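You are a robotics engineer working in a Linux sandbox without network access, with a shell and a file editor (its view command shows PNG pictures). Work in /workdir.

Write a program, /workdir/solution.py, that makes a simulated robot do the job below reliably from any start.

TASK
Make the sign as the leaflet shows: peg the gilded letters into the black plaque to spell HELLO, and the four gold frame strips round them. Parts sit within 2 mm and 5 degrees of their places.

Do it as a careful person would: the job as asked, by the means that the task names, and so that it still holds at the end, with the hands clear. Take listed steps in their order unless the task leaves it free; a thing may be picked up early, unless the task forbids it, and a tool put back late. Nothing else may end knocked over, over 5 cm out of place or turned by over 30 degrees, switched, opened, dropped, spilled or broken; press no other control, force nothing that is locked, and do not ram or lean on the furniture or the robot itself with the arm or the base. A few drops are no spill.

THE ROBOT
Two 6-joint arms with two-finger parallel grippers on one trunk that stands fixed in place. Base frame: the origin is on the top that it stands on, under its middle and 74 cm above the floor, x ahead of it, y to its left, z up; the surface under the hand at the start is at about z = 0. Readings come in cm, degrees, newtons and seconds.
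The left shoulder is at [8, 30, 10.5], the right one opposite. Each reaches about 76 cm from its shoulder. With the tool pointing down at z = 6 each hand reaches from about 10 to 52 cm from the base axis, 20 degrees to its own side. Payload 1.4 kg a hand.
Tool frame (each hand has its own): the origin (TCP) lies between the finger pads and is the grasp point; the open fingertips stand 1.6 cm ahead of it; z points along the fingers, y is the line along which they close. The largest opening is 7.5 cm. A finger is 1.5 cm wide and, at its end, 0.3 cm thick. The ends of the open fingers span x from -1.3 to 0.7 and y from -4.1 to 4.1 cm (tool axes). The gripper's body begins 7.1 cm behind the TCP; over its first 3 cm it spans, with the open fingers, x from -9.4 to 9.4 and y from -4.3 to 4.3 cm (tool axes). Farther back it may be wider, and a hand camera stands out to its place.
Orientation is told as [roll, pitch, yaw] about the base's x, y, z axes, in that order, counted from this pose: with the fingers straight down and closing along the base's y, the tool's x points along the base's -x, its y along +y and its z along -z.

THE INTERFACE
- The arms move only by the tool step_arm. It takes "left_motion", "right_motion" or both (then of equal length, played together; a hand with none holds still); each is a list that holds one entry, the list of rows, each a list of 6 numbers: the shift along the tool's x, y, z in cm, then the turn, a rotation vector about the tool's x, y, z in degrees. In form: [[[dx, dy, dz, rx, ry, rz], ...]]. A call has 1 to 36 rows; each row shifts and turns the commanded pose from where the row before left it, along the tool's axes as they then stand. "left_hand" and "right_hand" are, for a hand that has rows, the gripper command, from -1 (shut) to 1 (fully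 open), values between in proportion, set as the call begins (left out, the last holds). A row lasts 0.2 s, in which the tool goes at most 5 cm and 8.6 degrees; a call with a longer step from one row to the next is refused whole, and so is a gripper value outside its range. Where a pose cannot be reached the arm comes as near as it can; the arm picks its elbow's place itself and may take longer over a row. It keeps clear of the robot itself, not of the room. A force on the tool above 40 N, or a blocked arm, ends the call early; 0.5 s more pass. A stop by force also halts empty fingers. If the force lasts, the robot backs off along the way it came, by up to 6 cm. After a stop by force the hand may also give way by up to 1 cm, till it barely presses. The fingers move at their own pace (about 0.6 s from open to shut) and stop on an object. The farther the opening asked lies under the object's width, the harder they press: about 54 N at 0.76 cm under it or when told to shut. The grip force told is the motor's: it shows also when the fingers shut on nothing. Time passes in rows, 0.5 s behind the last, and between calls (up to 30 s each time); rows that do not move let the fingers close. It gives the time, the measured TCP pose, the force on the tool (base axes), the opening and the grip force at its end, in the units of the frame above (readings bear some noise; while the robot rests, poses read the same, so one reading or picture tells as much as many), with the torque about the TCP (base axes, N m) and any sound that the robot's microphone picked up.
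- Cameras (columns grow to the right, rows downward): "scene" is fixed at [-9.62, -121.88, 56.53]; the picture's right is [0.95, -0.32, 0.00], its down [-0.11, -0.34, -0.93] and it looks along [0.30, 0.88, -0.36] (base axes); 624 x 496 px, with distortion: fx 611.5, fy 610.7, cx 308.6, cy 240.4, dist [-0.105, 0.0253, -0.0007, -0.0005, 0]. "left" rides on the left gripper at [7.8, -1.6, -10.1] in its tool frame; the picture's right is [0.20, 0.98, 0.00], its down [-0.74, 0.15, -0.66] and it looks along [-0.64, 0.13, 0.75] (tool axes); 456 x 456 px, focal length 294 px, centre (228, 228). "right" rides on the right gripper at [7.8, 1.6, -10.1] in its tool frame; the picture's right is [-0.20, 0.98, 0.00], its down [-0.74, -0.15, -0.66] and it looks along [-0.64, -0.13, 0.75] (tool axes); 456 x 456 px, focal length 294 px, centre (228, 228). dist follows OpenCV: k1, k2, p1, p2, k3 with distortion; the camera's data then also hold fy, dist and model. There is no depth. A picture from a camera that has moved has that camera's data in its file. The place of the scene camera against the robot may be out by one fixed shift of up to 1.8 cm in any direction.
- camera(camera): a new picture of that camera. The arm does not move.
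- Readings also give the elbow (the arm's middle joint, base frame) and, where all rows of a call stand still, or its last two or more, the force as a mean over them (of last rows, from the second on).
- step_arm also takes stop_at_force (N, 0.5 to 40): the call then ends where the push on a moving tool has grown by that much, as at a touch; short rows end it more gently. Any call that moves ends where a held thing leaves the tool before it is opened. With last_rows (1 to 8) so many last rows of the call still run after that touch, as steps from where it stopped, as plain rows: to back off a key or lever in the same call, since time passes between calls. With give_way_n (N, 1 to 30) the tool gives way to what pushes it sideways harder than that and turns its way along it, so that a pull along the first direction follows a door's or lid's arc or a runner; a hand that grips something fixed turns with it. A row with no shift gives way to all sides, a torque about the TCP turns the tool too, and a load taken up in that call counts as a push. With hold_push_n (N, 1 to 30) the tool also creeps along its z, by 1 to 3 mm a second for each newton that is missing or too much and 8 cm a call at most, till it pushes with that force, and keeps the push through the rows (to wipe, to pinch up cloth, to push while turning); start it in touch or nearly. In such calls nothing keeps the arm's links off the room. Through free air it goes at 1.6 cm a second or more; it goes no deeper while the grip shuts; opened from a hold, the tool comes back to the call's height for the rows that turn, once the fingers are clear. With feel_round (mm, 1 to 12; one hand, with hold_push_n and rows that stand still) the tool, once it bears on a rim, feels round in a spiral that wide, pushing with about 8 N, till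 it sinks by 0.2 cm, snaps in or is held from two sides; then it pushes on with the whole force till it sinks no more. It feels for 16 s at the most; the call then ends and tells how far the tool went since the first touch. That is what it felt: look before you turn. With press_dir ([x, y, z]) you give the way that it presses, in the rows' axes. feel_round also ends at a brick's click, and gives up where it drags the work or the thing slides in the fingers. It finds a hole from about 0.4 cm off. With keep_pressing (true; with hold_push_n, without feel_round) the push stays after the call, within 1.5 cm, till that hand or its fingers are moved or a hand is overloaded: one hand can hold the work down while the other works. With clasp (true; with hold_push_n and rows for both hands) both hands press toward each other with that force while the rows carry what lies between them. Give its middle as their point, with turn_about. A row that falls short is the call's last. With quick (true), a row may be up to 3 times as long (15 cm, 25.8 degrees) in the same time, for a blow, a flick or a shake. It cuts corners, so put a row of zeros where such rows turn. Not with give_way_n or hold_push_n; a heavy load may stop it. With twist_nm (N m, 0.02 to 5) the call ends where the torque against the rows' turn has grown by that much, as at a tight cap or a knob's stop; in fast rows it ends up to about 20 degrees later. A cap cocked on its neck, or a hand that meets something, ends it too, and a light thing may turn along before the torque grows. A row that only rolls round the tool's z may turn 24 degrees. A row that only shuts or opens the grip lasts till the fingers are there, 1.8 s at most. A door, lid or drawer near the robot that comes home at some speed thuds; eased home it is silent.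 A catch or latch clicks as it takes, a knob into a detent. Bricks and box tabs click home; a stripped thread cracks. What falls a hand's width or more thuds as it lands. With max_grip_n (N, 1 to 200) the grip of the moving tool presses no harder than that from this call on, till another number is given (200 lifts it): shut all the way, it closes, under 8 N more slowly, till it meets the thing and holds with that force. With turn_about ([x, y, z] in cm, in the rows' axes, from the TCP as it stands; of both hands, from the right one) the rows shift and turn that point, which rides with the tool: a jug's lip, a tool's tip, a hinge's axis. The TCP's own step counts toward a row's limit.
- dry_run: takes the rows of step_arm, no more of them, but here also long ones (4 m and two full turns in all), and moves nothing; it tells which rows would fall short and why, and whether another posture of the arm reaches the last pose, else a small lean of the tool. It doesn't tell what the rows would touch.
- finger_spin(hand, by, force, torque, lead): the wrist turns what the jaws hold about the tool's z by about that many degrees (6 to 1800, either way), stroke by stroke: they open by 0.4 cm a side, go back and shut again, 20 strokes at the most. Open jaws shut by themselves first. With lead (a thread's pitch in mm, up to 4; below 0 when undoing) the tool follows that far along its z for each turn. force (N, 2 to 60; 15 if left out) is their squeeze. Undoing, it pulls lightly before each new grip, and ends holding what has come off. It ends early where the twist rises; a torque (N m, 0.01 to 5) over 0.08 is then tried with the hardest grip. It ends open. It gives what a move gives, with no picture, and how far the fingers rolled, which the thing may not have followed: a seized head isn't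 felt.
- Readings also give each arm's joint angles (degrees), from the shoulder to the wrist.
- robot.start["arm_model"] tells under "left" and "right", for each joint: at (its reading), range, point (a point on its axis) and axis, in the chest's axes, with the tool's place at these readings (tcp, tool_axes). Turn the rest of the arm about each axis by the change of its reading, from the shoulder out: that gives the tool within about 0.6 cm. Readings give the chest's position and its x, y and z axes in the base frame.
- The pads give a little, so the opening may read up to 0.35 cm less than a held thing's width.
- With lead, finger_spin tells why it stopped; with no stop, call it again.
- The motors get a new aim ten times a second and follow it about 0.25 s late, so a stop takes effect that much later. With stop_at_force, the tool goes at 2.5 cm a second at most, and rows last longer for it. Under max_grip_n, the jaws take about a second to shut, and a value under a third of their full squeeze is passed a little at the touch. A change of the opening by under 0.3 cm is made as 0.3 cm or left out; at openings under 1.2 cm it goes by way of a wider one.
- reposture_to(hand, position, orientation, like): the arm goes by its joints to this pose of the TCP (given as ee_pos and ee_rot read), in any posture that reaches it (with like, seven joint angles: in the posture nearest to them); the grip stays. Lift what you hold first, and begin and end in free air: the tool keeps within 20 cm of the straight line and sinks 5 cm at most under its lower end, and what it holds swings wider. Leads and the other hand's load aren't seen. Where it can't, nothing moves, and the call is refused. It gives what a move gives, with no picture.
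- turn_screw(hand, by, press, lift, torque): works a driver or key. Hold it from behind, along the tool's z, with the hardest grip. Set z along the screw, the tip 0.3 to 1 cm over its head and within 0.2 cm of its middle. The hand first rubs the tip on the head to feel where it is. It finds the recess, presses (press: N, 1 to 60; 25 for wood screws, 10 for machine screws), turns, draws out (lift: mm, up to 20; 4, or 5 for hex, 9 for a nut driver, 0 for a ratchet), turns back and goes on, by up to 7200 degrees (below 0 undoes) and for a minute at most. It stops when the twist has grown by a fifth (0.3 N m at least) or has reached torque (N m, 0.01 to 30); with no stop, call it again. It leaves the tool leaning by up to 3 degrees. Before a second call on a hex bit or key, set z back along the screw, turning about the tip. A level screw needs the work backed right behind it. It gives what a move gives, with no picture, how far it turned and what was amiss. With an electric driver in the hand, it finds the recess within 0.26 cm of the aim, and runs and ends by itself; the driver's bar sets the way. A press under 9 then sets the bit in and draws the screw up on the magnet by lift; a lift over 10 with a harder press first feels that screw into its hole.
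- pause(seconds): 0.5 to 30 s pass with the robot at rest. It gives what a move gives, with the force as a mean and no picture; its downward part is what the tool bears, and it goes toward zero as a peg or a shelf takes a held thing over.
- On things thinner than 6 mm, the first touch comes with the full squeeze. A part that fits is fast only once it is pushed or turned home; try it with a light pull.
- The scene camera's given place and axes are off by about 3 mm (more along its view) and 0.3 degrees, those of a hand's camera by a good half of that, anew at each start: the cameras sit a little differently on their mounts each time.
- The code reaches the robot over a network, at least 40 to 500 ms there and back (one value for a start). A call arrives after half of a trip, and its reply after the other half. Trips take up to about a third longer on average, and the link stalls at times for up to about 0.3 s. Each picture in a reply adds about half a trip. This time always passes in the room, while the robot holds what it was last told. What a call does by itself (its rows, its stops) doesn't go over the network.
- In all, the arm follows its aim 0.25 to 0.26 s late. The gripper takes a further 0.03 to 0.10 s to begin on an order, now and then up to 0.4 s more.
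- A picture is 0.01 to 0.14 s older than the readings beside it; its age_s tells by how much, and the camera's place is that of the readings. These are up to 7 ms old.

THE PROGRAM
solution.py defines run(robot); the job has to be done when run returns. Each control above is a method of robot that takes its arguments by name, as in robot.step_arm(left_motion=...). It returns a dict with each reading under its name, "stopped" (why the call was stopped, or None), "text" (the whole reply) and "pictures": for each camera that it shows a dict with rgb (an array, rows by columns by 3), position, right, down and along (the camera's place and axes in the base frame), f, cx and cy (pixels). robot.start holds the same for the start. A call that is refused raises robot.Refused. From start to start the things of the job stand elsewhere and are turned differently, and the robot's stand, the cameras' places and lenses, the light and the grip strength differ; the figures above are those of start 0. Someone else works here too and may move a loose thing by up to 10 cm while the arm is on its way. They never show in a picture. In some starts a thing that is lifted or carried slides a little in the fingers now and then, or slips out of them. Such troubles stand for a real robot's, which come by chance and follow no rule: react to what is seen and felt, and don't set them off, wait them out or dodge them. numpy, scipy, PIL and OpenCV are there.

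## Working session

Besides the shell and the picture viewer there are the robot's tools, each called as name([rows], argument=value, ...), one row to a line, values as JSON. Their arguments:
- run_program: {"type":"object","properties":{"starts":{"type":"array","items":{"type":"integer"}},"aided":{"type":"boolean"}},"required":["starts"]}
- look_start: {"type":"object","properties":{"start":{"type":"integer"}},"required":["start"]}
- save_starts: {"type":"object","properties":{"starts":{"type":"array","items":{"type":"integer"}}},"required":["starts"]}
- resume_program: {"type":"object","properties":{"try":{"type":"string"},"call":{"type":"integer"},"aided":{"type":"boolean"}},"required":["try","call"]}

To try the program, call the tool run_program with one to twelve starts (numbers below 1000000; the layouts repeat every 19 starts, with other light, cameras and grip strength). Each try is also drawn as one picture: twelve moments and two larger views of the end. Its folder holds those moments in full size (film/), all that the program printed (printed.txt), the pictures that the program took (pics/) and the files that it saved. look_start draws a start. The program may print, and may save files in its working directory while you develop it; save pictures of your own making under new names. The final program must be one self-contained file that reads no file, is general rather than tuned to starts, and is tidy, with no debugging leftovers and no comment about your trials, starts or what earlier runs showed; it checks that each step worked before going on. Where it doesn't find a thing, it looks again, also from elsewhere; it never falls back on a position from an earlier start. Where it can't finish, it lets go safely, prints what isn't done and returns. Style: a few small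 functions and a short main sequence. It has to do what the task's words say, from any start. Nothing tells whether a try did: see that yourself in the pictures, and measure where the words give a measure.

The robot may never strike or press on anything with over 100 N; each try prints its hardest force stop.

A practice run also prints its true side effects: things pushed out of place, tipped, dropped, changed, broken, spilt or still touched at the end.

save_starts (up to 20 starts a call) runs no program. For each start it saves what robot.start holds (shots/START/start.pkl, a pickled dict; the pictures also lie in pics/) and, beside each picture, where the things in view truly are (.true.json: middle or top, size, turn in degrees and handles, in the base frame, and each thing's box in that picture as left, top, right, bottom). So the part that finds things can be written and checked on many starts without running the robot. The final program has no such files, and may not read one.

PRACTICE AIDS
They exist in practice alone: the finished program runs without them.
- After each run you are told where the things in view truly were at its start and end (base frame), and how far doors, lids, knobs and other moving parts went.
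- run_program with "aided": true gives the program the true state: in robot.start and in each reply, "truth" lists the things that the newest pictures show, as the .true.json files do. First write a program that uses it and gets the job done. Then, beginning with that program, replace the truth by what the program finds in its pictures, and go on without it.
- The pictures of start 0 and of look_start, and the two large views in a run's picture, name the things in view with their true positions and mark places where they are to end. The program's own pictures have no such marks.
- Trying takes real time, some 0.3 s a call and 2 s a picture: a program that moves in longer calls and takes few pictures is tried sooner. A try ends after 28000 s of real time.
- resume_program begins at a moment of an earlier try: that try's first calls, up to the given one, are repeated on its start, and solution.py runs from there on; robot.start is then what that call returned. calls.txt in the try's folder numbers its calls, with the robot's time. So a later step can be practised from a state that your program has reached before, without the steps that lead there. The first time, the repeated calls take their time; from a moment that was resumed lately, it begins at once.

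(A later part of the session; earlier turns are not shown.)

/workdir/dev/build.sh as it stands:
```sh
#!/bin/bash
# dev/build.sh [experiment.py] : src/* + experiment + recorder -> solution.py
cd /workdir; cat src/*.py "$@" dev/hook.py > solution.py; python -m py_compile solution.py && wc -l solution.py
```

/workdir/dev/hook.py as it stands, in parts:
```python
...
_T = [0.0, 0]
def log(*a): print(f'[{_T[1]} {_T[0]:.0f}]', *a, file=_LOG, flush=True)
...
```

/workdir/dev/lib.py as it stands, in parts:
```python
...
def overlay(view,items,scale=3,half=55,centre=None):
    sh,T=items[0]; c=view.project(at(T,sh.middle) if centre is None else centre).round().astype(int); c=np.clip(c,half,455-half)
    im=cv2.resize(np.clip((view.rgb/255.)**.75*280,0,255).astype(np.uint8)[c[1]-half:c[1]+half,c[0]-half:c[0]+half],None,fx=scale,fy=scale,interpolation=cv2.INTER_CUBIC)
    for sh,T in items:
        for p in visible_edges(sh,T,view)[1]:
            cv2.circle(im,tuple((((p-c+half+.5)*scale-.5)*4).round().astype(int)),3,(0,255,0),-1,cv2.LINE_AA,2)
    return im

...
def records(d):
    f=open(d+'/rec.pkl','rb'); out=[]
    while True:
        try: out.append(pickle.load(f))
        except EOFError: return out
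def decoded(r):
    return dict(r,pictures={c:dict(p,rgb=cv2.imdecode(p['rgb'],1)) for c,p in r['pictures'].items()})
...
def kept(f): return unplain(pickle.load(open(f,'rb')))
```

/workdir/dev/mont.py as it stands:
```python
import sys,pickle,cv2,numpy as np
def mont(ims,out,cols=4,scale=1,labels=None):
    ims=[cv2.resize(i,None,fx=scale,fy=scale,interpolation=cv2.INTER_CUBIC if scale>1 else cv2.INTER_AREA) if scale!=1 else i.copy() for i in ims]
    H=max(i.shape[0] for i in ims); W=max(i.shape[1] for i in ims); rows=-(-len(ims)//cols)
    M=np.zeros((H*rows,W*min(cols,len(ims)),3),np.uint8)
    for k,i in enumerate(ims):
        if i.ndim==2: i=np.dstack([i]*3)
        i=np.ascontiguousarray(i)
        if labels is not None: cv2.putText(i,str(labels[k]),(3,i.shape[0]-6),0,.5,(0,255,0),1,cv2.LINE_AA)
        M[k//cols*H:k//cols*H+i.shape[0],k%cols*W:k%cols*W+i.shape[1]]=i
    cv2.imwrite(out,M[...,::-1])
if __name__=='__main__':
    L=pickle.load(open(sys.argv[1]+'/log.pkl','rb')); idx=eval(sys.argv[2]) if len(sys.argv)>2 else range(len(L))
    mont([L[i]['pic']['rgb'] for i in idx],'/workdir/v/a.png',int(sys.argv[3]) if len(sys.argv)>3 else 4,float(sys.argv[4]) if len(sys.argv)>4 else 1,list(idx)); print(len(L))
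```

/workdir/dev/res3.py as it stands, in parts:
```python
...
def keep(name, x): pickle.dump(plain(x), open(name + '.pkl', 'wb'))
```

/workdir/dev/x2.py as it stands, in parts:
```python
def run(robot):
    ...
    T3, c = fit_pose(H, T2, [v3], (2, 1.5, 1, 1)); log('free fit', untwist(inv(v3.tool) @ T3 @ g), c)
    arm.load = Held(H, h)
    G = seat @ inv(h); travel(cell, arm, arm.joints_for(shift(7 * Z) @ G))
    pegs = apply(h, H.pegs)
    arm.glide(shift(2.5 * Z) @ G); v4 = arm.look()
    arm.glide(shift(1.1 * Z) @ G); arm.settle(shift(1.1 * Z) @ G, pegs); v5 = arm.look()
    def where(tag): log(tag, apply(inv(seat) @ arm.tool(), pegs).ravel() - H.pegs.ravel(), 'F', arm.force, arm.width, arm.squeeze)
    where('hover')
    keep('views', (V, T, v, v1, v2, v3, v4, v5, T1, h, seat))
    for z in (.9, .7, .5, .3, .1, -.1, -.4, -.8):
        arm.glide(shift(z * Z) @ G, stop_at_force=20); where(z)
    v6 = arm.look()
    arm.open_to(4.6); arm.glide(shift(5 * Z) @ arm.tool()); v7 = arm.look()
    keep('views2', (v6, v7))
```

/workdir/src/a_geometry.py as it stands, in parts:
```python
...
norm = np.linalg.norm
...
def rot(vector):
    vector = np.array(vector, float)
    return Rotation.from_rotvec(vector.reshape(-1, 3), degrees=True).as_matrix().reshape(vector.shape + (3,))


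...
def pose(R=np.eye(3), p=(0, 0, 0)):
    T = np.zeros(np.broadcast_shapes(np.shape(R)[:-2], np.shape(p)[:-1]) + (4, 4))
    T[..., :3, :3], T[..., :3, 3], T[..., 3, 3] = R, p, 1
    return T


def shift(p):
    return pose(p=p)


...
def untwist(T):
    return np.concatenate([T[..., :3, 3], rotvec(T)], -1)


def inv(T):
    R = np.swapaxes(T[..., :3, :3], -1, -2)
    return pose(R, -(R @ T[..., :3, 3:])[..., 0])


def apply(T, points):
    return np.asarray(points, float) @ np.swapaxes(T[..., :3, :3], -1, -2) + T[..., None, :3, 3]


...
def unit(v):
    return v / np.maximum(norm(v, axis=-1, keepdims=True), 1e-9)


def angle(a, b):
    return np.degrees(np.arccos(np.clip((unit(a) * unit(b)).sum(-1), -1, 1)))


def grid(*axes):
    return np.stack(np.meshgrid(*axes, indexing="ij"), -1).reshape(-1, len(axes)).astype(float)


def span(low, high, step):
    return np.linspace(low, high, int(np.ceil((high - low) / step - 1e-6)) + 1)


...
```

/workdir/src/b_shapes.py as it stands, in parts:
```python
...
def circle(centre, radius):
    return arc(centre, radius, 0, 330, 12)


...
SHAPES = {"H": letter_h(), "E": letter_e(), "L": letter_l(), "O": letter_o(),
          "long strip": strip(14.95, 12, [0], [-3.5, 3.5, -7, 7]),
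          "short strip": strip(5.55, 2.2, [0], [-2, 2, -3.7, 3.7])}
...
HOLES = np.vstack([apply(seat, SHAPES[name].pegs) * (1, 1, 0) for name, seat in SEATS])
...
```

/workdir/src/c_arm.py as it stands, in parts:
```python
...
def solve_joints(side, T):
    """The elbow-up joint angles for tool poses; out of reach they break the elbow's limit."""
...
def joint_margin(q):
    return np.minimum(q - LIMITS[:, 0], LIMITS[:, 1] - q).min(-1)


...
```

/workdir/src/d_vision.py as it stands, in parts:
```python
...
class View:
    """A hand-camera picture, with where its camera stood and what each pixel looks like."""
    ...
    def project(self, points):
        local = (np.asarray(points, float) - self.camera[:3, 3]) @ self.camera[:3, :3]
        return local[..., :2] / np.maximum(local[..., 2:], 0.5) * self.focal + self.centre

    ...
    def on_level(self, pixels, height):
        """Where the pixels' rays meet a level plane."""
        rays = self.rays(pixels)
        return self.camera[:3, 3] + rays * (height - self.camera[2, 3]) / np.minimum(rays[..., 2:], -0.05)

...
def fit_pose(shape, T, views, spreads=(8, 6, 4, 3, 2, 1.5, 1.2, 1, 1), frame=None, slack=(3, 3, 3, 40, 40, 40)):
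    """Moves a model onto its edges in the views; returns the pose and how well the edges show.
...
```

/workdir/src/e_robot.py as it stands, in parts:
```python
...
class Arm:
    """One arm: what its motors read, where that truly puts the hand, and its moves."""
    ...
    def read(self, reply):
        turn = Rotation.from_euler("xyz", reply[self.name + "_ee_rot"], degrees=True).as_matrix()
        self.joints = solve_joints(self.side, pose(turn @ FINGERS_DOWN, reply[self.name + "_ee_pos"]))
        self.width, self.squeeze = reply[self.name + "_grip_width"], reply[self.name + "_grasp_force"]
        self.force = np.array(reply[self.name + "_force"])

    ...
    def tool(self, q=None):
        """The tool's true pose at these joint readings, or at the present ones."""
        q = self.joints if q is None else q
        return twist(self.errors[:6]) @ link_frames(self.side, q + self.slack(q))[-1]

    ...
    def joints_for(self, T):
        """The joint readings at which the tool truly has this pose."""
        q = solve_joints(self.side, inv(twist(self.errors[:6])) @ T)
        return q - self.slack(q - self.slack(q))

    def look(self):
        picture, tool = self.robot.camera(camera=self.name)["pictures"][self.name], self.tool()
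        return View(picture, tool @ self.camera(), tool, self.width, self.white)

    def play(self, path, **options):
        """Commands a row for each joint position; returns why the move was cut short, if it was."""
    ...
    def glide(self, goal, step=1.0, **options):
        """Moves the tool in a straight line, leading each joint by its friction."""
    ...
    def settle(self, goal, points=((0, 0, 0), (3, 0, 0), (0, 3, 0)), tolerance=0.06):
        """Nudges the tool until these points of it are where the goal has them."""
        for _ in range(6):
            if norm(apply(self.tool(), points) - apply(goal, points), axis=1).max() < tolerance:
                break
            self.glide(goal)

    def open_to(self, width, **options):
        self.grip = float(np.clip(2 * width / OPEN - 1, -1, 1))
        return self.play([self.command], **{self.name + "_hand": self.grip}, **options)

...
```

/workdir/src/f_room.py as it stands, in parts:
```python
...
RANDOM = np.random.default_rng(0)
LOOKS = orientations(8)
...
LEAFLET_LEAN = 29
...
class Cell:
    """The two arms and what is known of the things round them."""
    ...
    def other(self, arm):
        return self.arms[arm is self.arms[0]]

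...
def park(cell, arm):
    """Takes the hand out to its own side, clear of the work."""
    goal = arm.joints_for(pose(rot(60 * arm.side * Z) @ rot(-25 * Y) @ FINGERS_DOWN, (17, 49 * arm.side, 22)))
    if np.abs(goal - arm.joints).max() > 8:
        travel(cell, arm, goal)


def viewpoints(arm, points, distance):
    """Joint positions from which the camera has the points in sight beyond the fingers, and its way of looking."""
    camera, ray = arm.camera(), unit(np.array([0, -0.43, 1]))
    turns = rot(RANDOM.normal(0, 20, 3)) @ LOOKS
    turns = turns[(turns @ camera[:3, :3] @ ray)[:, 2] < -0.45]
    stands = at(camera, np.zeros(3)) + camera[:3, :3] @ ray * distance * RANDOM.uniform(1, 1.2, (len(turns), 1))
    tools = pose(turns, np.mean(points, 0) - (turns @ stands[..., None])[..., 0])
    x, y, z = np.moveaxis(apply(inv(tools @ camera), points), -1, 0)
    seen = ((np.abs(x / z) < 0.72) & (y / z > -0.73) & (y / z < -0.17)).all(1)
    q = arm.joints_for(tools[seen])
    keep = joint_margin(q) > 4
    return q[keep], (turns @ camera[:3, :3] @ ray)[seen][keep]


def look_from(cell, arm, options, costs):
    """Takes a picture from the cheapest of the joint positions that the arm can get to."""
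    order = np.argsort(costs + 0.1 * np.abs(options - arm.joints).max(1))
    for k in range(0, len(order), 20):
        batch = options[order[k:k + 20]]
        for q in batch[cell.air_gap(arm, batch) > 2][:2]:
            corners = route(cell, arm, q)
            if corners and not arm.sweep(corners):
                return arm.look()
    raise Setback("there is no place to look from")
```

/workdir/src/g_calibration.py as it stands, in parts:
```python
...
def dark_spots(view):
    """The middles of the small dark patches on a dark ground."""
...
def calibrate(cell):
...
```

resume_program(try="008_start3", call=56)

```text
start 3: the program ran to its end; ended at 199 s after 46 calls; force stops 0; side effects: none; picture: runs/010_start3/film.png
truly, at the start (base frame, cm): gilded letter middle [29.4, -38.3, 2.2], turned 124.0 degrees; gilded letter middle [20.3, 24.5, 1.1], turned 165.0 degrees; gilded letter middle [51.7, 20.5, 1.1], turned -80.0 degrees; gilded letter middle [27.8, 34.6, 1.1], turned 101.0 degrees; gilded letter middle [36.3, 35.6, 1.1], turned -151.0 degrees; long frame strip middle [40.7, -5.0, 2.4], turned -90.0 degrees; long frame strip middle [45.5, -5.0, 2.4], turned 90.0 degrees; short frame strip middle [37.2, -43.5, 1.3], turned 136.0 degrees; short frame strip middle [37.6, -23.9, 1.7], turned 161.0 degrees; black sign plaque middle [30.1, -5.0, 1.8], turned -90.0 degrees; sign project board middle [35.7, -5.0, 1.1], turned -90.0 degrees; sign leaflet middle [61.5, -7.7, 13.3], turned -93.0 degrees; thread spool middle [65.7, 62.0, 2.2], turned 90.0 degrees
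truly, at the end (base frame, cm): gilded letter middle [30.1, 4.6, 2.7], turned 90.0 degrees; gilded letter middle [20.3, 24.5, 1.1], turned 165.0 degrees; gilded letter middle [51.7, 20.5, 1.1], turned -80.0 degrees; gilded letter middle [27.8, 34.6, 1.1], turned 101.0 degrees; gilded letter middle [36.3, 35.6, 1.1], turned -151.0 degrees; long frame strip middle [40.7, -5.0, 2.4], turned -90.0 degrees; long frame strip middle [45.5, -5.0, 2.4], turned 90.0 degrees; short frame strip middle [37.2, -43.5, 1.3], turned 136.0 degrees; short frame strip middle [37.6, -23.9, 1.7], turned 161.0 degrees; black sign plaque middle [30.1, -5.0, 1.8], turned -90.0 degrees; sign project board middle [35.7, -5.0, 1.1], turned -90.0 degrees; sign leaflet middle [61.5, -7.7, 13.3], turned -93.0 degrees
```

```bash
cd /workdir && cut -c1-220 runs/010_start3/log.txt; cat > dev/t19.py <<'E'
exec(open('/workdir/dev/lib.py').read())
d=sys.argv[1]; V,T,v,v1,v2,v3,v4,v5,T1,h,seat=kept(d+'/views.pkl'); v6,v7=kept(d+'/views2.pkl'); H=SHAPES['H']
ims=[overlay(x,[(H,TT)],2,85) for x,TT in ((v,T1),(v1,T1),(v2,T1),(v3,v3.tool@h),(v4,v4.tool@h),(v5,v5.tool@h),(v6,v6.tool@h),(v7,seat))]
mont(ims,'v/a.png',4)
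E
python dev/t19.py runs/010_start3
```

```text
[7 146] fit [ 29.09 -38.7    1.87   0.64  -0.23 124.26] 0.40449162532862104 (np.float32(6107.6157), np.float32(0.92633194))
[7 146] plan 8.340956024368722 -10
[10 154] pre [ 0.14  0.07 -2.7  -0.03  0.1   0.62] lead [ 0.05  0.65 -0.55  0.3  -0.67 -0.97] F [ 0.1 -0.3  2.1] 5.02 0.2
[11 156] creep [ 0.15  0.03 -2.69  0.09  0.    0.72] lead [ 0.11  0.72 -0.63  0.47 -0.67 -1.03] F [0.5 0.3 1.8] 5.02 0.0
[12 159] creep [ 0.15  0.04 -2.67  0.09  0.1   0.72] lead [ 0.05  0.67 -0.64  0.47 -0.75 -1.08] F [0.1 0.2 1.1] 5.02 0.0
[13 162] creep [ 0.15  0.04 -2.66 -0.01  0.1   0.72] lead [ 0.09  0.59 -0.59  0.41 -0.68 -1.03] F [-1.   0.5  0.8] 5.02 0.0
[14 162] refit [-0.07 -0.07 -0.01  0.02  0.22 -0.11] 0.5374435064473286
[21 170] at [0.19 0.13 0.16 0.01 0.2  0.36] lead [ 0.3   0.87 -0.47  0.7   0.29 -0.76] F [-0.2  0.4  1.9] 5.02 0.0
[23 172] shut [ 0.25  0.23  0.21 -0.12  0.39  0.26] lead [ 0.18  0.87 -0.63  0.65  0.21 -0.75] F [-1.5 -0.2  0.2] 3.53 25.2
[25 174] lift [-1.26  0.02 -7.04  0.56 -0.46 -0.13] lead [ 0.17  0.51 -0.86  0.98 -0.47 -0.73] F [ 0.8  0.3 -3. ] 3.53 25.9
[26 174] in hand [-0.07  0.17  0.05 -0.78 -0.33  0.61] [-0.32 -0.07 -0.17 -0.66 -0.72  0.35] 0.4708491690247287
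[26 174] free fit [-0.26 -0.04 -0.26 -1.26 -0.47  0.28] 0.489234380605657
[34 186] hover [ 0.01 -0.02  1.12 -0.   -0.04  1.13] F [-0.7 -1.6 -0.6] 3.53 25.5
[35 187] 0.9 [-0.06 -0.18  0.81 -0.09 -0.2   0.83] F [1.5 3.4 0.3] 3.53 26.5
[36 188] 0.7 [-0.04 -0.24  0.66 -0.04 -0.24  0.68] F [-4.1 -5.4 -1.4] 3.53 25.8
[37 190] 0.5 [-0.08 -0.18  0.56 -0.08 -0.18  0.57] F [-4.1 -5.   0.6] 3.53 25.7
[38 191] 0.3 [-0.02 -0.04  0.4  -0.03 -0.05  0.42] F [1.1 1.9 5.7] 3.53 25.9
[39 192] 0.1 [-0.   -0.01  0.35 -0.01 -0.01  0.38] F [2.7 0.9 9.4] 3.53 25.6
[40 193] -0.1 [0.   0.   0.21 0.   0.   0.23] F [-1.1 -3.  14.2] 3.53 25.7
[41 194] -0.4 [-0.01  0.04  0.13 -0.01  0.04  0.12] F [ 1.9 -1.  22.4] 3.53 25.3
[42 195] -0.8 [-0.18  0.14 -0.14 -0.17  0.15 -0.13] F [ 2.4 -1.5 27.9] 3.53 25.3
[46 198] cpu 1
```

View /workdir/v/a.png

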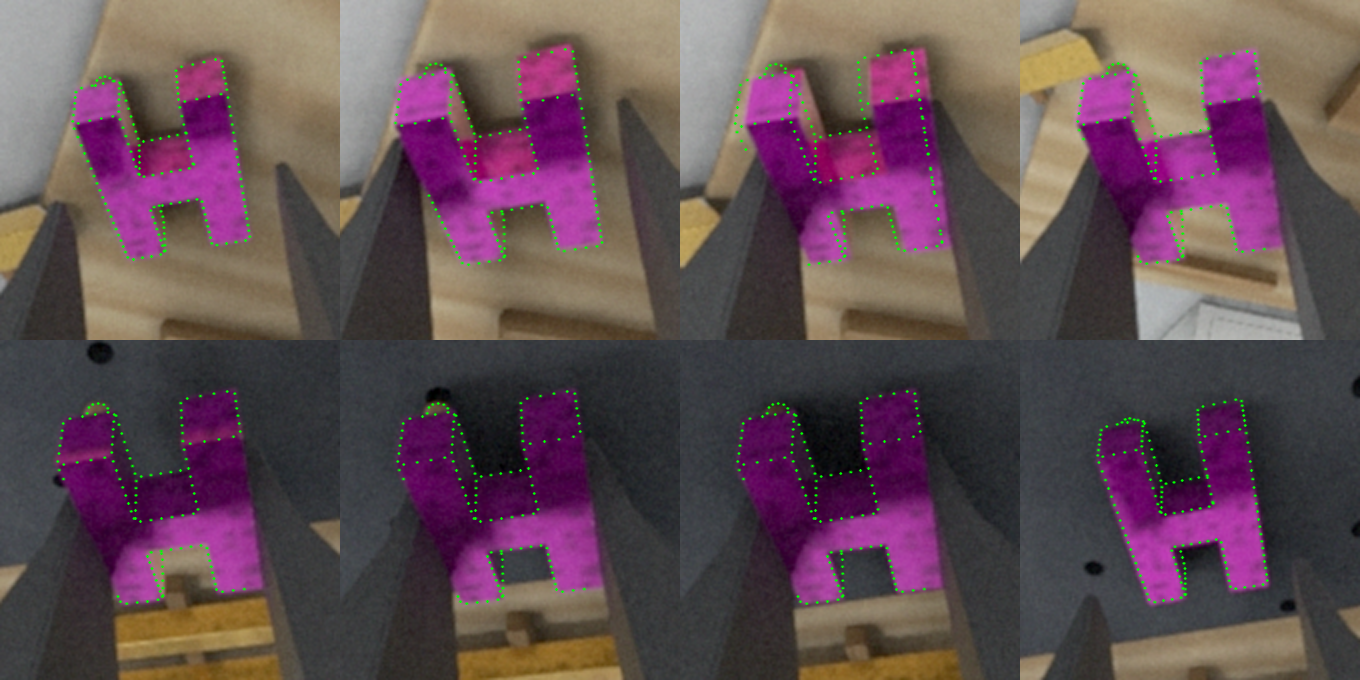

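```bash
cd /workdir
python - <<'E'
s=open('/workdir/dev/x2.py').read()
i=s.index("    keep('views', (V"); 
s=s[:i]+'''    keep('state', (h, seat, arm.command))
    arm.glide(shift(3 * Z) @ G); q0 = arm.command.copy(); a0 = arm.joints.copy()
    sg = np.array([1, 1, -1, 1, 1, 1]) * np.array([.5, .5, .5, 1, 1, 1])
    for x in list(np.arange(1, 11) * .2) + list(2 - np.arange(1, 15) * .2):
        arm.play([q0 + x * sg] * 2); log('ramp', round(x, 1), arm.joints - a0)
    arm.play([q0] * 2)
    for off in ((.1, 0), (0, .15), (-.2, 0), (0, -.3)):
        G1 = shift((*off, 0)) @ G
        arm.glide(shift(1.0 * Z) @ G1); arm.settle(shift(1.0 * Z) @ G1, pegs); where(('hover', off))
        arm.play([arm.command] * 3, hold_push_n=5); where('push'); log(robot.last['text'].split('\\n')[-1][-300:])
        arm.command = arm.joints
        arm.glide(shift(1.5 * Z) @ G1); where('up')
    G1 = shift((.25, .15, 0)) @ G
    arm.glide(shift(1.0 * Z) @ G1); arm.settle(shift(1.0 * Z) @ G1, pegs); where('hover')
    down = (arm.tool()[:3, :3].T @ -Z).tolist()
    arm.play([arm.command] * 3, hold_push_n=8, feel_round=5, press_dir=down); where('feel'); log(robot.last['text'].split('\\n')[-2:])
    v6 = arm.look()
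    arm.command = arm.joints
    arm.open_to(4.6); arm.glide(shift(5 * Z) @ arm.tool()); v7 = arm.look()
'''
open('/workdir/dev/x3.py','w').write(s)
E
dev/build.sh dev/res3.py dev/x3.py
```

```text
967 solution.py
```

resume_program(try="008_start3", call=56)

```text
start 3: the program ran to its end; ended at 274 s after 99 calls; force stops 0; side effects: none; picture: runs/011_start3/film.png
truly, at the start (base frame, cm): gilded letter middle [29.4, -38.3, 2.2], turned 124.0 degrees; gilded letter middle [20.3, 24.5, 1.1], turned 165.0 degrees; gilded letter middle [51.7, 20.5, 1.1], turned -80.0 degrees; gilded letter middle [27.8, 34.6, 1.1], turned 101.0 degrees; gilded letter middle [36.3, 35.6, 1.1], turned -151.0 degrees; long frame strip middle [40.7, -5.0, 2.4], turned -90.0 degrees; long frame strip middle [45.5, -5.0, 2.4], turned 90.0 degrees; short frame strip middle [37.2, -43.5, 1.3], turned 136.0 degrees; short frame strip middle [37.6, -23.9, 1.7], turned 161.0 degrees; black sign plaque middle [30.1, -5.0, 1.8], turned -90.0 degrees; sign project board middle [35.7, -5.0, 1.1], turned -90.0 degrees; sign leaflet middle [61.5, -7.7, 13.3], turned -93.0 degrees; thread spool middle [65.7, 62.0, 2.2], turned 90.0 degrees
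truly, at the end (base frame, cm): gilded letter middle [30.0, 4.6, 2.7], turned 90.0 degrees; gilded letter middle [20.3, 24.5, 1.1], turned 165.0 degrees; gilded letter middle [51.7, 20.5, 1.1], turned -80.0 degrees; gilded letter middle [27.8, 34.6, 1.1], turned 101.0 degrees; gilded letter middle [36.3, 35.6, 1.1], turned -151.0 degrees; long frame strip middle [40.7, -5.0, 2.4], turned -90.0 degrees; long frame strip middle [45.5, -5.0, 2.4], turned 90.0 degrees; short frame strip middle [37.2, -43.5, 1.3], turned 136.0 degrees; short frame strip middle [37.6, -23.9, 1.7], turned 161.0 degrees; black sign plaque middle [30.1, -5.0, 1.8], turned -90.0 degrees; sign project board middle [35.7, -5.0, 1.1], turned -90.0 degrees; sign leaflet middle [61.5, -7.7, 13.3], turned -93.0 degrees
```

```bash
cd /workdir && tail -n +13 runs/011_start3/log.txt | cut -c1-520
```

```text
[31 182] hover [0.01 0.01 1.08 0.01 0.01 1.09] F [1.4 1.4 0.4] 3.57 21.3
[33 185] ramp 0.2 [ 0.01  0.03 -0.06  0.18 -0.03  0.02]
[34 186] ramp 0.4 [ 0.11 -0.08  0.35  0.09  0.    0.05]
[35 187] ramp 0.6 [ 0.12 -0.09  0.36  0.1   0.01  0.06]
[36 188] ramp 0.8 [ 0.32 -0.01 -0.15  0.77  0.17  0.08]
[37 190] ramp 1.0 [ 0.19 -0.1   0.01  0.86  0.15  0.17]
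[38 191] ramp 1.2 [ 0.23 -0.11 -0.01  0.87  0.15  0.1 ]
[39 192] ramp 1.4 [ 0.4   0.15 -0.65  1.58  0.61  0.3 ]
[40 193] ramp 1.6 [ 0.4   0.14 -0.67  1.6   0.61  0.3 ]
[41 194] ramp 1.8 [ 0.78  0.31 -0.75  1.8   1.16  0.71]
[42 195] ramp 2.0 [ 0.82  0.35 -0.78  1.99  1.17  1.26]
[43 196] ramp 1.8 [ 0.85  0.28 -0.51  1.93  1.15  1.31]
[44 197] ramp 1.6 [ 0.74  0.33 -0.61  1.98  1.14  1.3 ]
[45 198] ramp 1.4 [ 0.69  0.33 -0.68  1.91  1.17  1.23]
[46 199] ramp 1.2 [ 0.72  0.24 -0.2   1.43  1.12  1.25]
[47 200] ramp 1.0 [ 0.5   0.34 -0.24  1.4   1.02  1.04]
[48 201] ramp 0.8 [ 0.41  0.32 -0.17  1.35  1.01  0.95]
[49 202] ramp 0.6 [0.08 0.17 0.01 1.1  0.75 0.69]
[50 204] ramp 0.4 [ 0.05  0.25 -0.33  1.15  0.49  0.55]
[51 205] ramp 0.2 [ 0.05  0.18 -0.28  1.1   0.56  0.44]
[52 206] ramp 0.0 [-0.15 -0.27  0.08  0.62  0.04 -0.21]
[53 207] ramp -0.2 [-0.15 -0.26 -0.04  0.58  0.06 -0.22]
[54 208] ramp -0.4 [-0.34 -0.32  0.12  0.45 -0.45 -0.4 ]
[55 209] ramp -0.6 [-0.36 -0.29  0.09  0.44 -0.45 -0.42]
[56 210] ramp -0.8 [-0.4  -0.54  0.37 -0.09 -0.44 -0.51]
[61 216] ('hover', (0.1, 0)) [ 0.03 -0.14  0.97  0.04 -0.13  0.97] F [-1.  -0.6 -1.9] 3.57 21.0
[62 217] push [-0.2  -0.08  0.72 -0.2  -0.08  0.69] F [1.8 3.4 7.4] 3.57 21.8
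[62 217] chest axes: [[1.0, 0.0, 0.0001], [0.0, 1.0, 0.0], [-0.0001, 0.0, 1.0]]
[63 218] up [ 0.14 -0.2   1.35  0.16 -0.19  1.37] F [-2.  -2.2 -1.6] 3.57 21.0
[70 226] ('hover', (0, 0.15)) [0.17 0.06 0.97 0.17 0.06 0.96] F [3.  3.9 0.4] 3.57 21.1
[71 227] push [0.05 0.11 0.7  0.05 0.11 0.67] F [0.4 0.4 4.4] 3.57 21.4
[71 227] chest axes: [[1.0, 0.0, 0.0], [0.0, 1.0, 0.0], [0.0, 0.0, 1.0]]
[72 228] up [ 0.3  -0.34  1.38  0.27 -0.36  1.45] F [1.8 3.  1.2] 3.57 21.6
[79 236] ('hover', (-0.2, 0)) [-0.09  0.17  0.95 -0.1   0.16  0.94] F [ 3.5  5.4 -0.1] 3.57 21.4
[80 237] push [-0.24  0.23  0.75 -0.24  0.23  0.71] F [1.9 3.4 6.2] 3.57 21.0
[80 237] chest axes: [[1.0, 0.0, 0.0001], [0.0, 1.0, 0.0], [-0.0001, 0.0, 1.0]]
[81 238] up [0.1  0.14 1.24 0.1  0.14 1.26] F [-0.4 -1.5 -1. ] 3.57 21.6
[85 243] ('hover', (0, -0.3)) [-0.3  -0.01  0.96 -0.29 -0.    0.96] F [2.2 2.8 0.1] 3.57 21.5
[86 244] push [-0.51  0.14  0.72 -0.5   0.14  0.69] F [2.3 3.8 8.2] 3.57 21.4
[86 244] chest axes: [[1.0, 0.0, 0.0001], [0.0, 1.0, 0.0], [-0.0001, 0.0, 1.0]]
[87 245] up [-0.22 -0.16  1.19 -0.25 -0.18  1.23] F [-3.  -3.  -2.4] 3.57 21.4
[94 253] hover [ 0.27 -0.33  1.13  0.26 -0.34  1.15] F [1.6 1.7 0.7] 3.57 21.1
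[95 270] feel [0.1  0.22 0.31 0.18 0.28 0.51] F [4.6 1.7 8.4] 3.53 21.2
[95 270] ['chest position: [0.0, 0.0, 10.49]', 'chest axes: [[1.0, 0.0, 0.0001], [0.0, 1.0, 0.0], [-0.0001, 0.0, 1.0]]']
[99 274] cpu 1
```

```bash
cd /workdir && cat > dev/t20.py <<'E'
exec(open('/workdir/dev/lib.py').read())
R=records(sys.argv[1])
for k in eval(sys.argv[2]):
    n,kw,r=R[k]; print(k,n,{a:b for a,b in kw.items() if 'motion' not in a}); print('   ',[l for l in r['text'].split('\n') if not l.startswith(('left_ee','right_ee','left_j','right_j','left_el','right_el','chest','left_f','left_mo','left_g','right_g','right_mo','right_f','t:'))])
E
python dev/t20.py runs/011_start3 "[62,95]"; cat > dev/t21.py <<'E'
exec(open('/workdir/dev/lib.py').read())
d='runs/010_start3'; V,T,v,v1,v2,v3,v4,v5,T1,h,seat=kept(d+'/views.pkl'); v6,v7=kept(d+'/views2.pkl'); H=SHAPES['H']
P=pickle.load(open('runs/008_start3/cal.pkl','rb'))[2]; ims=[]
for x in (v4,v5,v6,v7):
    im=cv2.resize(np.clip((x.rgb/255.)**.6*300,0,255).astype('u1')[:300],None,fx=1.5,fy=1.5,interpolation=cv2.INTER_CUBIC)
    sp=dark_spots(x); W=apply(inv(P),x.on_level(sp,2.4)); k=norm(W[:,None]-HOLES,axis=2).argmin(1); print((W-HOLES[k])[:,:2].round(2).tolist(),k)
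    for hh in HOLES:
        p=x.project(apply(P,np.c_[circle(hh,.3),np.zeros(12)])); cv2.polylines(im,[(((p+.5)*1.5-.5)*16).astype(np.int32)],True,(0,255,0),1,cv2.LINE_AA,4)
    ims.append(im)
print(untwist(inv(seat)@fit_pose(H,seat,[v7],(3,2,1.5,1,1))[0]))
mont(ims,'v/a.png',2)
E
python dev/t21.py
```

```text
62 step_arm {'hold_push_n': 5}
    ['left_mean force: [0.03, 0.0, 0.21]', 'right_mean force: [0.24, 0.24, 1.77]', "right joints allow a turn about the tool's z of: [60.0, -180.0]"]
95 step_arm {'hold_push_n': 8, 'feel_round': 5, 'press_dir': [0.15312762200114832, -0.00048314010699645197, 0.9882063033374715]}
    ['left_mean force: [0.02, 0.0, 0.1]', 'right_mean force: [1.1, -0.7, 9.09]', "right joints allow a turn about the tool's z of: [60.0, -180.0]", 'the right tool went since the first touch: [-0.3, 0.05, -0.24]']
[[-0.01, -0.19], [-0.04, -0.16], [-0.07, -0.15], [-0.09, -0.14], [-0.03, -0.19], [0.1, -0.19], [-0.08, -0.15], [-2.82, 0.07], [-0.09, -0.15]] [14  1  3  5 15  2  4 10  6]
[[4.74, -2.8], [-0.4, -0.9], [0.32, -0.9], [0.14, -0.93], [-0.06, -0.12], [-0.09, -0.18], [-0.07, -0.09], [1.15, -1.64], [-0.08, -0.06], [-0.48, 2.23], [-0.07, -0.1], [-0.08, -0.08], [-0.53, 2.86], [2.24, -0.36], [-0.06, -0.06]] [13 13 13 13 14  1  3  0  5  1 15  4 15 10  6]
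[[-0.03, -1.37], [0.26, -1.37], [0.69, -1.33], [1.73, -1.36], [1.53, -1.26], [1.93, -1.35], [2.53, -1.31], [2.2, -1.33], [1.77, -1.23], [2.95, -1.34], [3.23, -1.23], [3.58, -1.31], [3.92, -1.29], [0.89, -4.36], [1.28, -4.24], [-1.54, -4.2], [0.29, -0.79], [-0.51, -0.71], [-1.63, -0.51], [3.0, 0.3], [-1.58, -0.24], [-1.52, -0.04], [-0.6, 0.75], [-0.28, -0.66], [-0.54, -0.52], [0.29, -1.09], [1.09, 0.47], [-0.42, -0.85], [-0.57, -0.76]] [13 13 13 13 13 13 13 13 13 13 13 13 13  1  1  3 14  1  1 14  1  1  1  3  5 15  0  4  6]
[[-0.0, 0.0], [-0.01, 0.0], [2.89, 0.06], [-0.68, 0.04], [-0.01, 0.01], [-0.73, 1.17], [-0.74, -2.32], [-0.77, -1.88], [-0.02, 0.0], [-0.01, 0.02], [-0.82, 0.06], [1.52, 0.23], [-0.02, 0.02], [-0.01, 0.03], [-2.86, 0.23], [0.02, 0.02], [-0.0, 0.02]] [13 14 14  1  3  1  0  0  5 15  0  0  2  4 10 10  6]
[-0.01  0.03  0.13 -0.07  0.26 -0.15]
```

View /workdir/v/a.png

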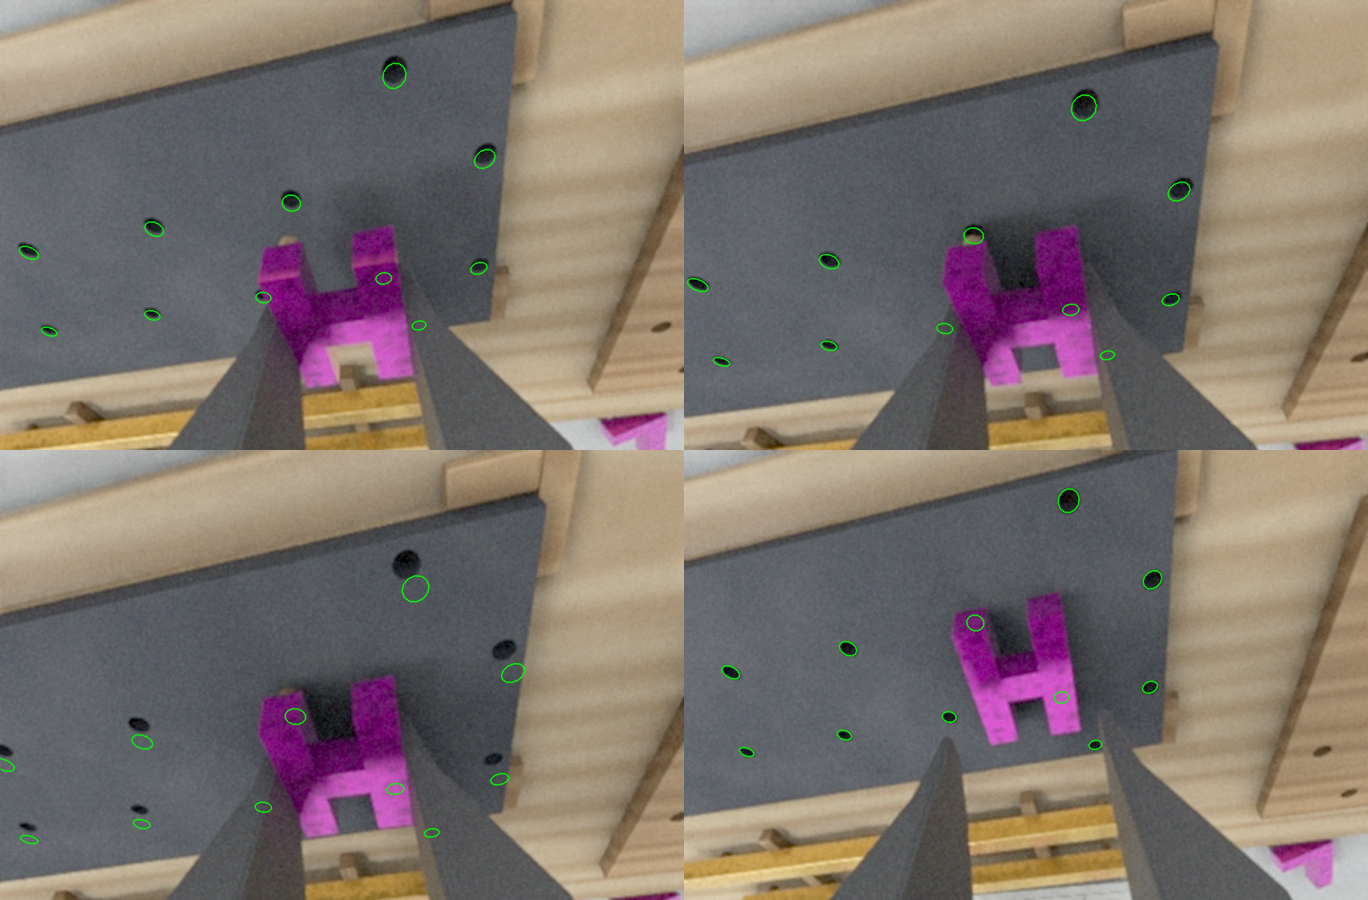

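```bash
cd /workdir
python - <<'E'
p='/workdir/src/f_room.py'; s=open(p).read()
i=s.index('def viewpoints'); j=s.index('def look_from')
s=s[:i]+'''def in_sight(cameras, points):
    """Which points each camera would show beyond its fingers."""
    x, y, z = np.moveaxis(apply(inv(cameras), points), -1, 0)
    return (np.abs(x) < 0.72 * z) & (y > -0.73 * z) & (y < -0.17 * z) & (z < 52)


def viewpoints(arm, points, distance):
    """Joint positions from which the camera has all the points in sight, and its way of looking from each."""
    camera = arm.camera()
    ray = camera[:3, :3] @ unit(np.array([0, -0.43, 1]))
    turns = rot(RANDOM.normal(0, 20, 3)) @ LOOKS
    turns = turns[turns[:, 2] @ ray < -0.45]
    aims = camera[:3, 3] + ray * distance * RANDOM.uniform(1, 1.2, (len(turns), 1))
    tools = pose(turns, np.mean(points, 0) - (turns @ aims[..., None])[..., 0])
    keep = in_sight(tools @ camera, points).all(1) & (joint_margin(solve_joints(arm.side, tools)) > 0)
    q = arm.joints_for(tools[keep])
    return q[joint_margin(q) > 4], (turns[keep] @ ray)[joint_margin(q) > 4]


'''+s[j:]
open(p,'w').write(s)
E
cat > src/h_survey.py <<'E'
# ------------------------------------------------------------------------------------------ survey


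def scan(cell, arm, spots):
    """Pictures that between them show these spots of the table."""
    views = []
    park(cell, cell.other(arm))
    while len(spots):
        target = spots[norm(spots - arm.tool()[:3, 3], axis=1).argmax()]
        near = spots[norm(spots - target, axis=1) < 25].mean(0)
        options, sights = map(np.vstack, zip(*(viewpoints(arm, [aim], 31) for aim in (target, near))))
        seen = in_sight(arm.tool(options) @ arm.camera(), spots)
        gain = seen @ np.exp(-norm(spots - target, axis=1) / 30)
        try:
            views.append(look_from(cell, arm, options, np.maximum(angle(sights, -Z) - 25, 0) - 2 * gain))
            spots = spots[~in_sight(views[-1].camera, spots)]
        except Setback:
            pass
        spots = spots[norm(spots - target, axis=1) > 1]
    return views


E
cat > dev/x4.py <<'E'
def plain(x): return ('view', {k: v for k, v in x.__dict__.items() if k in ('camera', 'tool', 'call', 'width', 'white', 'arm')}) if isinstance(x, View) else [plain(y) for y in x] if isinstance(x, (list, tuple)) else x
def run(robot):
    cell = Cell(robot); truth = {}
    look = Arm.look
    def lk(arm):
        v = look(arm); v.call, v.width, v.white, v.arm = _T[1], arm.width, arm.white, arm.name
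        for t in robot.last.get('truth', []): truth[(t['name'], tuple(t['centre']))] = t
        return v
    Arm.look = lk
    calibrate(cell); log('calibrated', untwist(cell.plaque), [a.errors for a in cell.arms])
    pickle.dump(([a.errors for a in cell.arms], [a.mount for a in cell.arms], cell.plaque), open('cal.pkl', 'wb'))
    spots = grid(span(10, 56, 4), span(-56, 56, 4), [2]); S = []
    for arm in cell.arms[::-1]:
        mine = spots[(spots[:, 1] * arm.side >= 0) & (norm(spots[:, :2] - (6, 30 * arm.side), axis=1) > 8)]
        S += scan(cell, arm, mine); log('scan', len(S))
    L = [t for t in truth.values() if 'leaflet' in t['name']][0]
    cell.leaflet = pose(rot((L['yaw'] + 90) * Z), (*L['centre'][:2], 0)) @ shift((-8.3, 0, 0)) @ pose(rot(LEAFLET_LEAN * Y))
    out = []
    for t in sorted([t for t in truth.values() if 'letter' in t['name'] or 'strip' in t['name']], key=lambda t: -t['centre'][1]):
        c = np.array(t['centre']) + RANDOM.normal(0, .5, 3); arm = cell.arms[int(c[1] < 0)]; park(cell, cell.other(arm))
        half = t['size'][0] / 2 if 'strip' in t['name'] else 0; ax = rot(t['yaw'] * Z) @ X
        pts = np.vstack([c + s * half * ax + grid(*[[-1.2, 1.2] if half else [-2.5, 2.5]] * 3) for s in (-1, 1)])
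        views, seen = [], []
        for k in range(4):
            o, s = viewpoints(arm, pts, 21 if half < 10 else 28)
            if half: s = unit(s - .7 * np.outer(s @ ax, ax))
            cost = 2 * np.maximum(angle(s, -Z) - 50, 0) - (np.minimum(angle(s[:, None], np.array(seen)).min(1), 55) if seen else 0)
            try: v = look_from(cell, arm, o, cost)
            except Setback as e: log('no view', t, len(o)); continue
            views.append(v); d = unit(c - v.camera[:3, 3]); seen.append(unit(d - .7 * (d @ ax) * ax) if half else d)
        out.append((t, views))
    pickle.dump(plain((S, out, list(truth.values()))), open('views.pkl', 'wb'))
    for arm in cell.arms: park(cell, arm)
E
dev/build.sh dev/x4.py
```

```text
950 solution.py
```

run_program(starts=[0,13,15], aided=true)

```text
start 0: the program ran to its end; ended at 337 s after 171 calls; force stops 0; side effects: none; picture: runs/012_start0/film.png
truly, at the start (base frame, cm): gilded letter middle [26.0, -36.7, 2.2], turned 0.0 degrees; gilded letter middle [17.7, 28.0, 1.1], turned -165.0 degrees; gilded letter middle [47.0, 34.0, 0.8], turned 21.0 degrees; gilded letter middle [38.5, 15.5, 2.4], turned -23.0 degrees; long frame strip middle [40.7, -5.0, 2.4], turned -90.0 degrees; long frame strip middle [45.3, -7.5, 2.4], turned -83.0 degrees; short frame strip middle [40.6, -44.7, 1.1], turned 166.0 degrees; short frame strip middle [37.0, -29.4, 2.3], turned -147.0 degrees; black sign plaque middle [30.1, -5.0, 1.8], turned -90.0 degrees; sign leaflet middle [62.3, -9.8, 13.3], turned -87.0 degrees; sign project board middle [35.7, -5.0, 1.1], turned -90.0 degrees; thread spool middle [65.7, 62.0, 2.2], turned 90.0 degrees
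truly, at the end (base frame, cm): gilded letter middle [26.0, -36.7, 2.2], turned 0.0 degrees; gilded letter middle [19.7, 13.6, 1.2], turned 35.0 degrees; gilded letter middle [17.7, 28.0, 1.1], turned -165.0 degrees; gilded letter middle [38.5, 15.5, 2.4], turned -23.0 degrees; long frame strip middle [40.7, -5.0, 2.4], turned -90.0 degrees; long frame strip middle [45.3, -7.5, 2.4], turned -83.0 degrees; short frame strip middle [40.6, -44.7, 1.1], turned 166.0 degrees; short frame strip middle [37.0, -29.4, 2.3], turned -147.0 degrees

start 13: the program ran to its end; ended at 405 s after 177 calls; force stops 0; side effects: none; picture: runs/012_start13/film.png
truly, at the start (base frame, cm): gilded letter middle [38.4, -23.8, 2.2], turned -170.0 degrees; gilded letter middle [27.7, 48.1, 1.5], turned -44.0 degrees; gilded letter middle [51.8, 40.3, 1.1], turned 9.0 degrees; gilded letter middle [40.1, 52.5, 1.8], turned -58.0 degrees; gilded letter middle [20.3, 42.1, 1.1], turned -164.0 degrees; long frame strip middle [40.7, 10.0, 2.4], turned -90.0 degrees; long frame strip middle [51.0, 9.1, 1.1], turned 87.0 degrees; short frame strip middle [45.3, -17.4, 2.4], turned 119.0 degrees; short frame strip middle [28.4, -23.3, 2.2], turned -51.0 degrees; masking tape middle [64.7, -57.0, 1.3], turned 110.0 degrees; sign project board middle [35.7, 10.0, 1.1], turned -90.0 degrees; black sign plaque middle [30.1, 10.0, 1.8], turned -90.0 degrees; sign leaflet middle [62.6, 8.8, 13.3], turned -88.0 degrees
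truly, at the end (base frame, cm): gilded letter middle [38.4, -23.8, 2.2], turned -170.0 degrees; gilded letter middle [27.7, 48.1, 1.5], turned -44.0 degrees; gilded letter middle [51.8, 40.3, 1.1], turned 9.0 degrees; gilded letter middle [20.3, 42.1, 1.1], turned -164.0 degrees; long frame strip middle [40.7, 10.0, 2.4], turned -90.0 degrees; long frame strip middle [51.0, 9.1, 1.1], turned 87.0 degrees; short frame strip middle [45.3, -17.4, 2.4], turned 119.0 degrees; short frame strip middle [28.4, -23.3, 2.2], turned -51.0 degrees

start 15: the program ran to its end; ended at 357 s after 165 calls; force stops 0; side effects: none; picture: runs/012_start15/film.png
truly, at the start (base frame, cm): gilded letter middle [22.3, 34.4, 1.5], turned 175.0 degrees; gilded letter middle [36.9, 44.0, 1.7], turned 9.0 degrees; gilded letter middle [30.6, 43.8, 1.8], turned 90.0 degrees; gilded letter middle [20.3, 12.0, 1.1], turned -10.0 degrees; long frame strip middle [40.7, 5.0, 2.4], turned -90.0 degrees; long frame strip middle [45.5, 5.0, 2.4], turned 90.0 degrees; short frame strip middle [29.3, -26.0, 2.2], turned -21.0 degrees; short frame strip middle [48.9, -25.8, 1.7], turned -152.0 degrees; sign project board middle [35.7, 5.0, 1.1], turned -90.0 degrees; black sign plaque middle [30.1, 5.0, 1.8], turned -90.0 degrees; sign leaflet middle [60.8, 9.4, 13.3], turned -89.0 degrees; masking tape middle [64.7, -62.0, 1.3], turned 110.0 degrees
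truly, at the end (base frame, cm): gilded letter middle [22.3, 34.4, 1.5], turned 175.0 degrees; gilded letter middle [36.9, 44.0, 1.7], turned 9.0 degrees; gilded letter middle [30.6, 43.8, 1.8], turned 90.0 degrees; gilded letter middle [20.3, 12.0, 1.1], turned -10.0 degrees; long frame strip middle [40.7, 5.0, 2.4], turned -90.0 degrees; long frame strip middle [45.5, 5.0, 2.4], turned 90.0 degrees; short frame strip middle [29.3, -26.0, 2.2], turned -21.0 degrees; short frame strip middle [48.9, -25.8, 1.7], turned -152.0 degrees
```

```bash
cd /workdir; cut -c1-250 runs/012_*/log.txt
```

```text
[58 125] calibrated [ 30.21  -4.24   2.4    0.     0.   -88.51] [array([ 0.31, -0.09, -0.76,  0.42, -0.78, -0.  ,  1.39,  0.01,  0.52,  2.43, -0.7 ,  1.84,  0.03, -0.15,  0.52,  0.47,  0.05,  0.  , -0.22, -0.12, -0.11,  0.08]), array([-0.31,  0.09, -
[76 156] scan 9
[97 205] scan 19
[171 337] cpu 14
[68 163] calibrated [ 28.93   9.56   2.4   -0.    -0.   -90.7 ] [array([-0.05,  0.02, -0.39,  0.  , -0.47, -0.  , -0.26, -0.02,  0.65,  2.1 ,  1.3 ,  0.07,  0.02, -0.16,  0.41,  0.62,  0.23,  0.03, -0.1 , -0.39,  0.12, -0.06]), array([ 0.05, -0.02, -
[84 201] scan 8
[103 246] scan 17
[177 405] cpu 16
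[58 135] calibrated [ 30.15   5.68   2.4    0.     0.   -88.88] [array([ 0.22,  0.17, -0.5 ,  0.11, -0.7 ,  0.01,  0.86,  0.1 , -0.24,  1.55, -0.31,  1.78,  0.03, -0.03,  0.33,  0.7 ,  0.03,  0.05, -0.02,  0.03, -0.02,  0.16]), array([-0.22, -0.17, -
[72 165] scan 7
[91 208] scan 16
[165 357] cpu 15
```

```bash
cd /workdir && cat >> dev/lib.py <<'E'
def dataset(d):
    R=records(d)
    def mk(x):
        if isinstance(x,tuple) and x[0]=='view':
            x=x[1]; v=View(decoded(R[x['call']][2])['pictures'][x['arm']],x['camera'],x['tool'],x['width'],x['white']); v.arm=x['arm']; return v
        return [mk(y) for y in x] if isinstance(x,list) else x
    S,out,truth=mk(pickle.load(open(d+'/views.pkl','rb')))
    return S,out,truth,pickle.load(open(d+'/cal.pkl','rb'))[2]
def bright(v): return np.clip((v.rgb/255.)**.75*280,0,255).astype(np.uint8)
E
python - <<'E'
exec(open('/workdir/dev/lib.py').read())
S,out,truth,P=dataset('runs/012_start13')
mont([bright(v)[:300] for v in S],'v/a.png',5,.65,range(len(S)))
E
```

```text
(no output)
```

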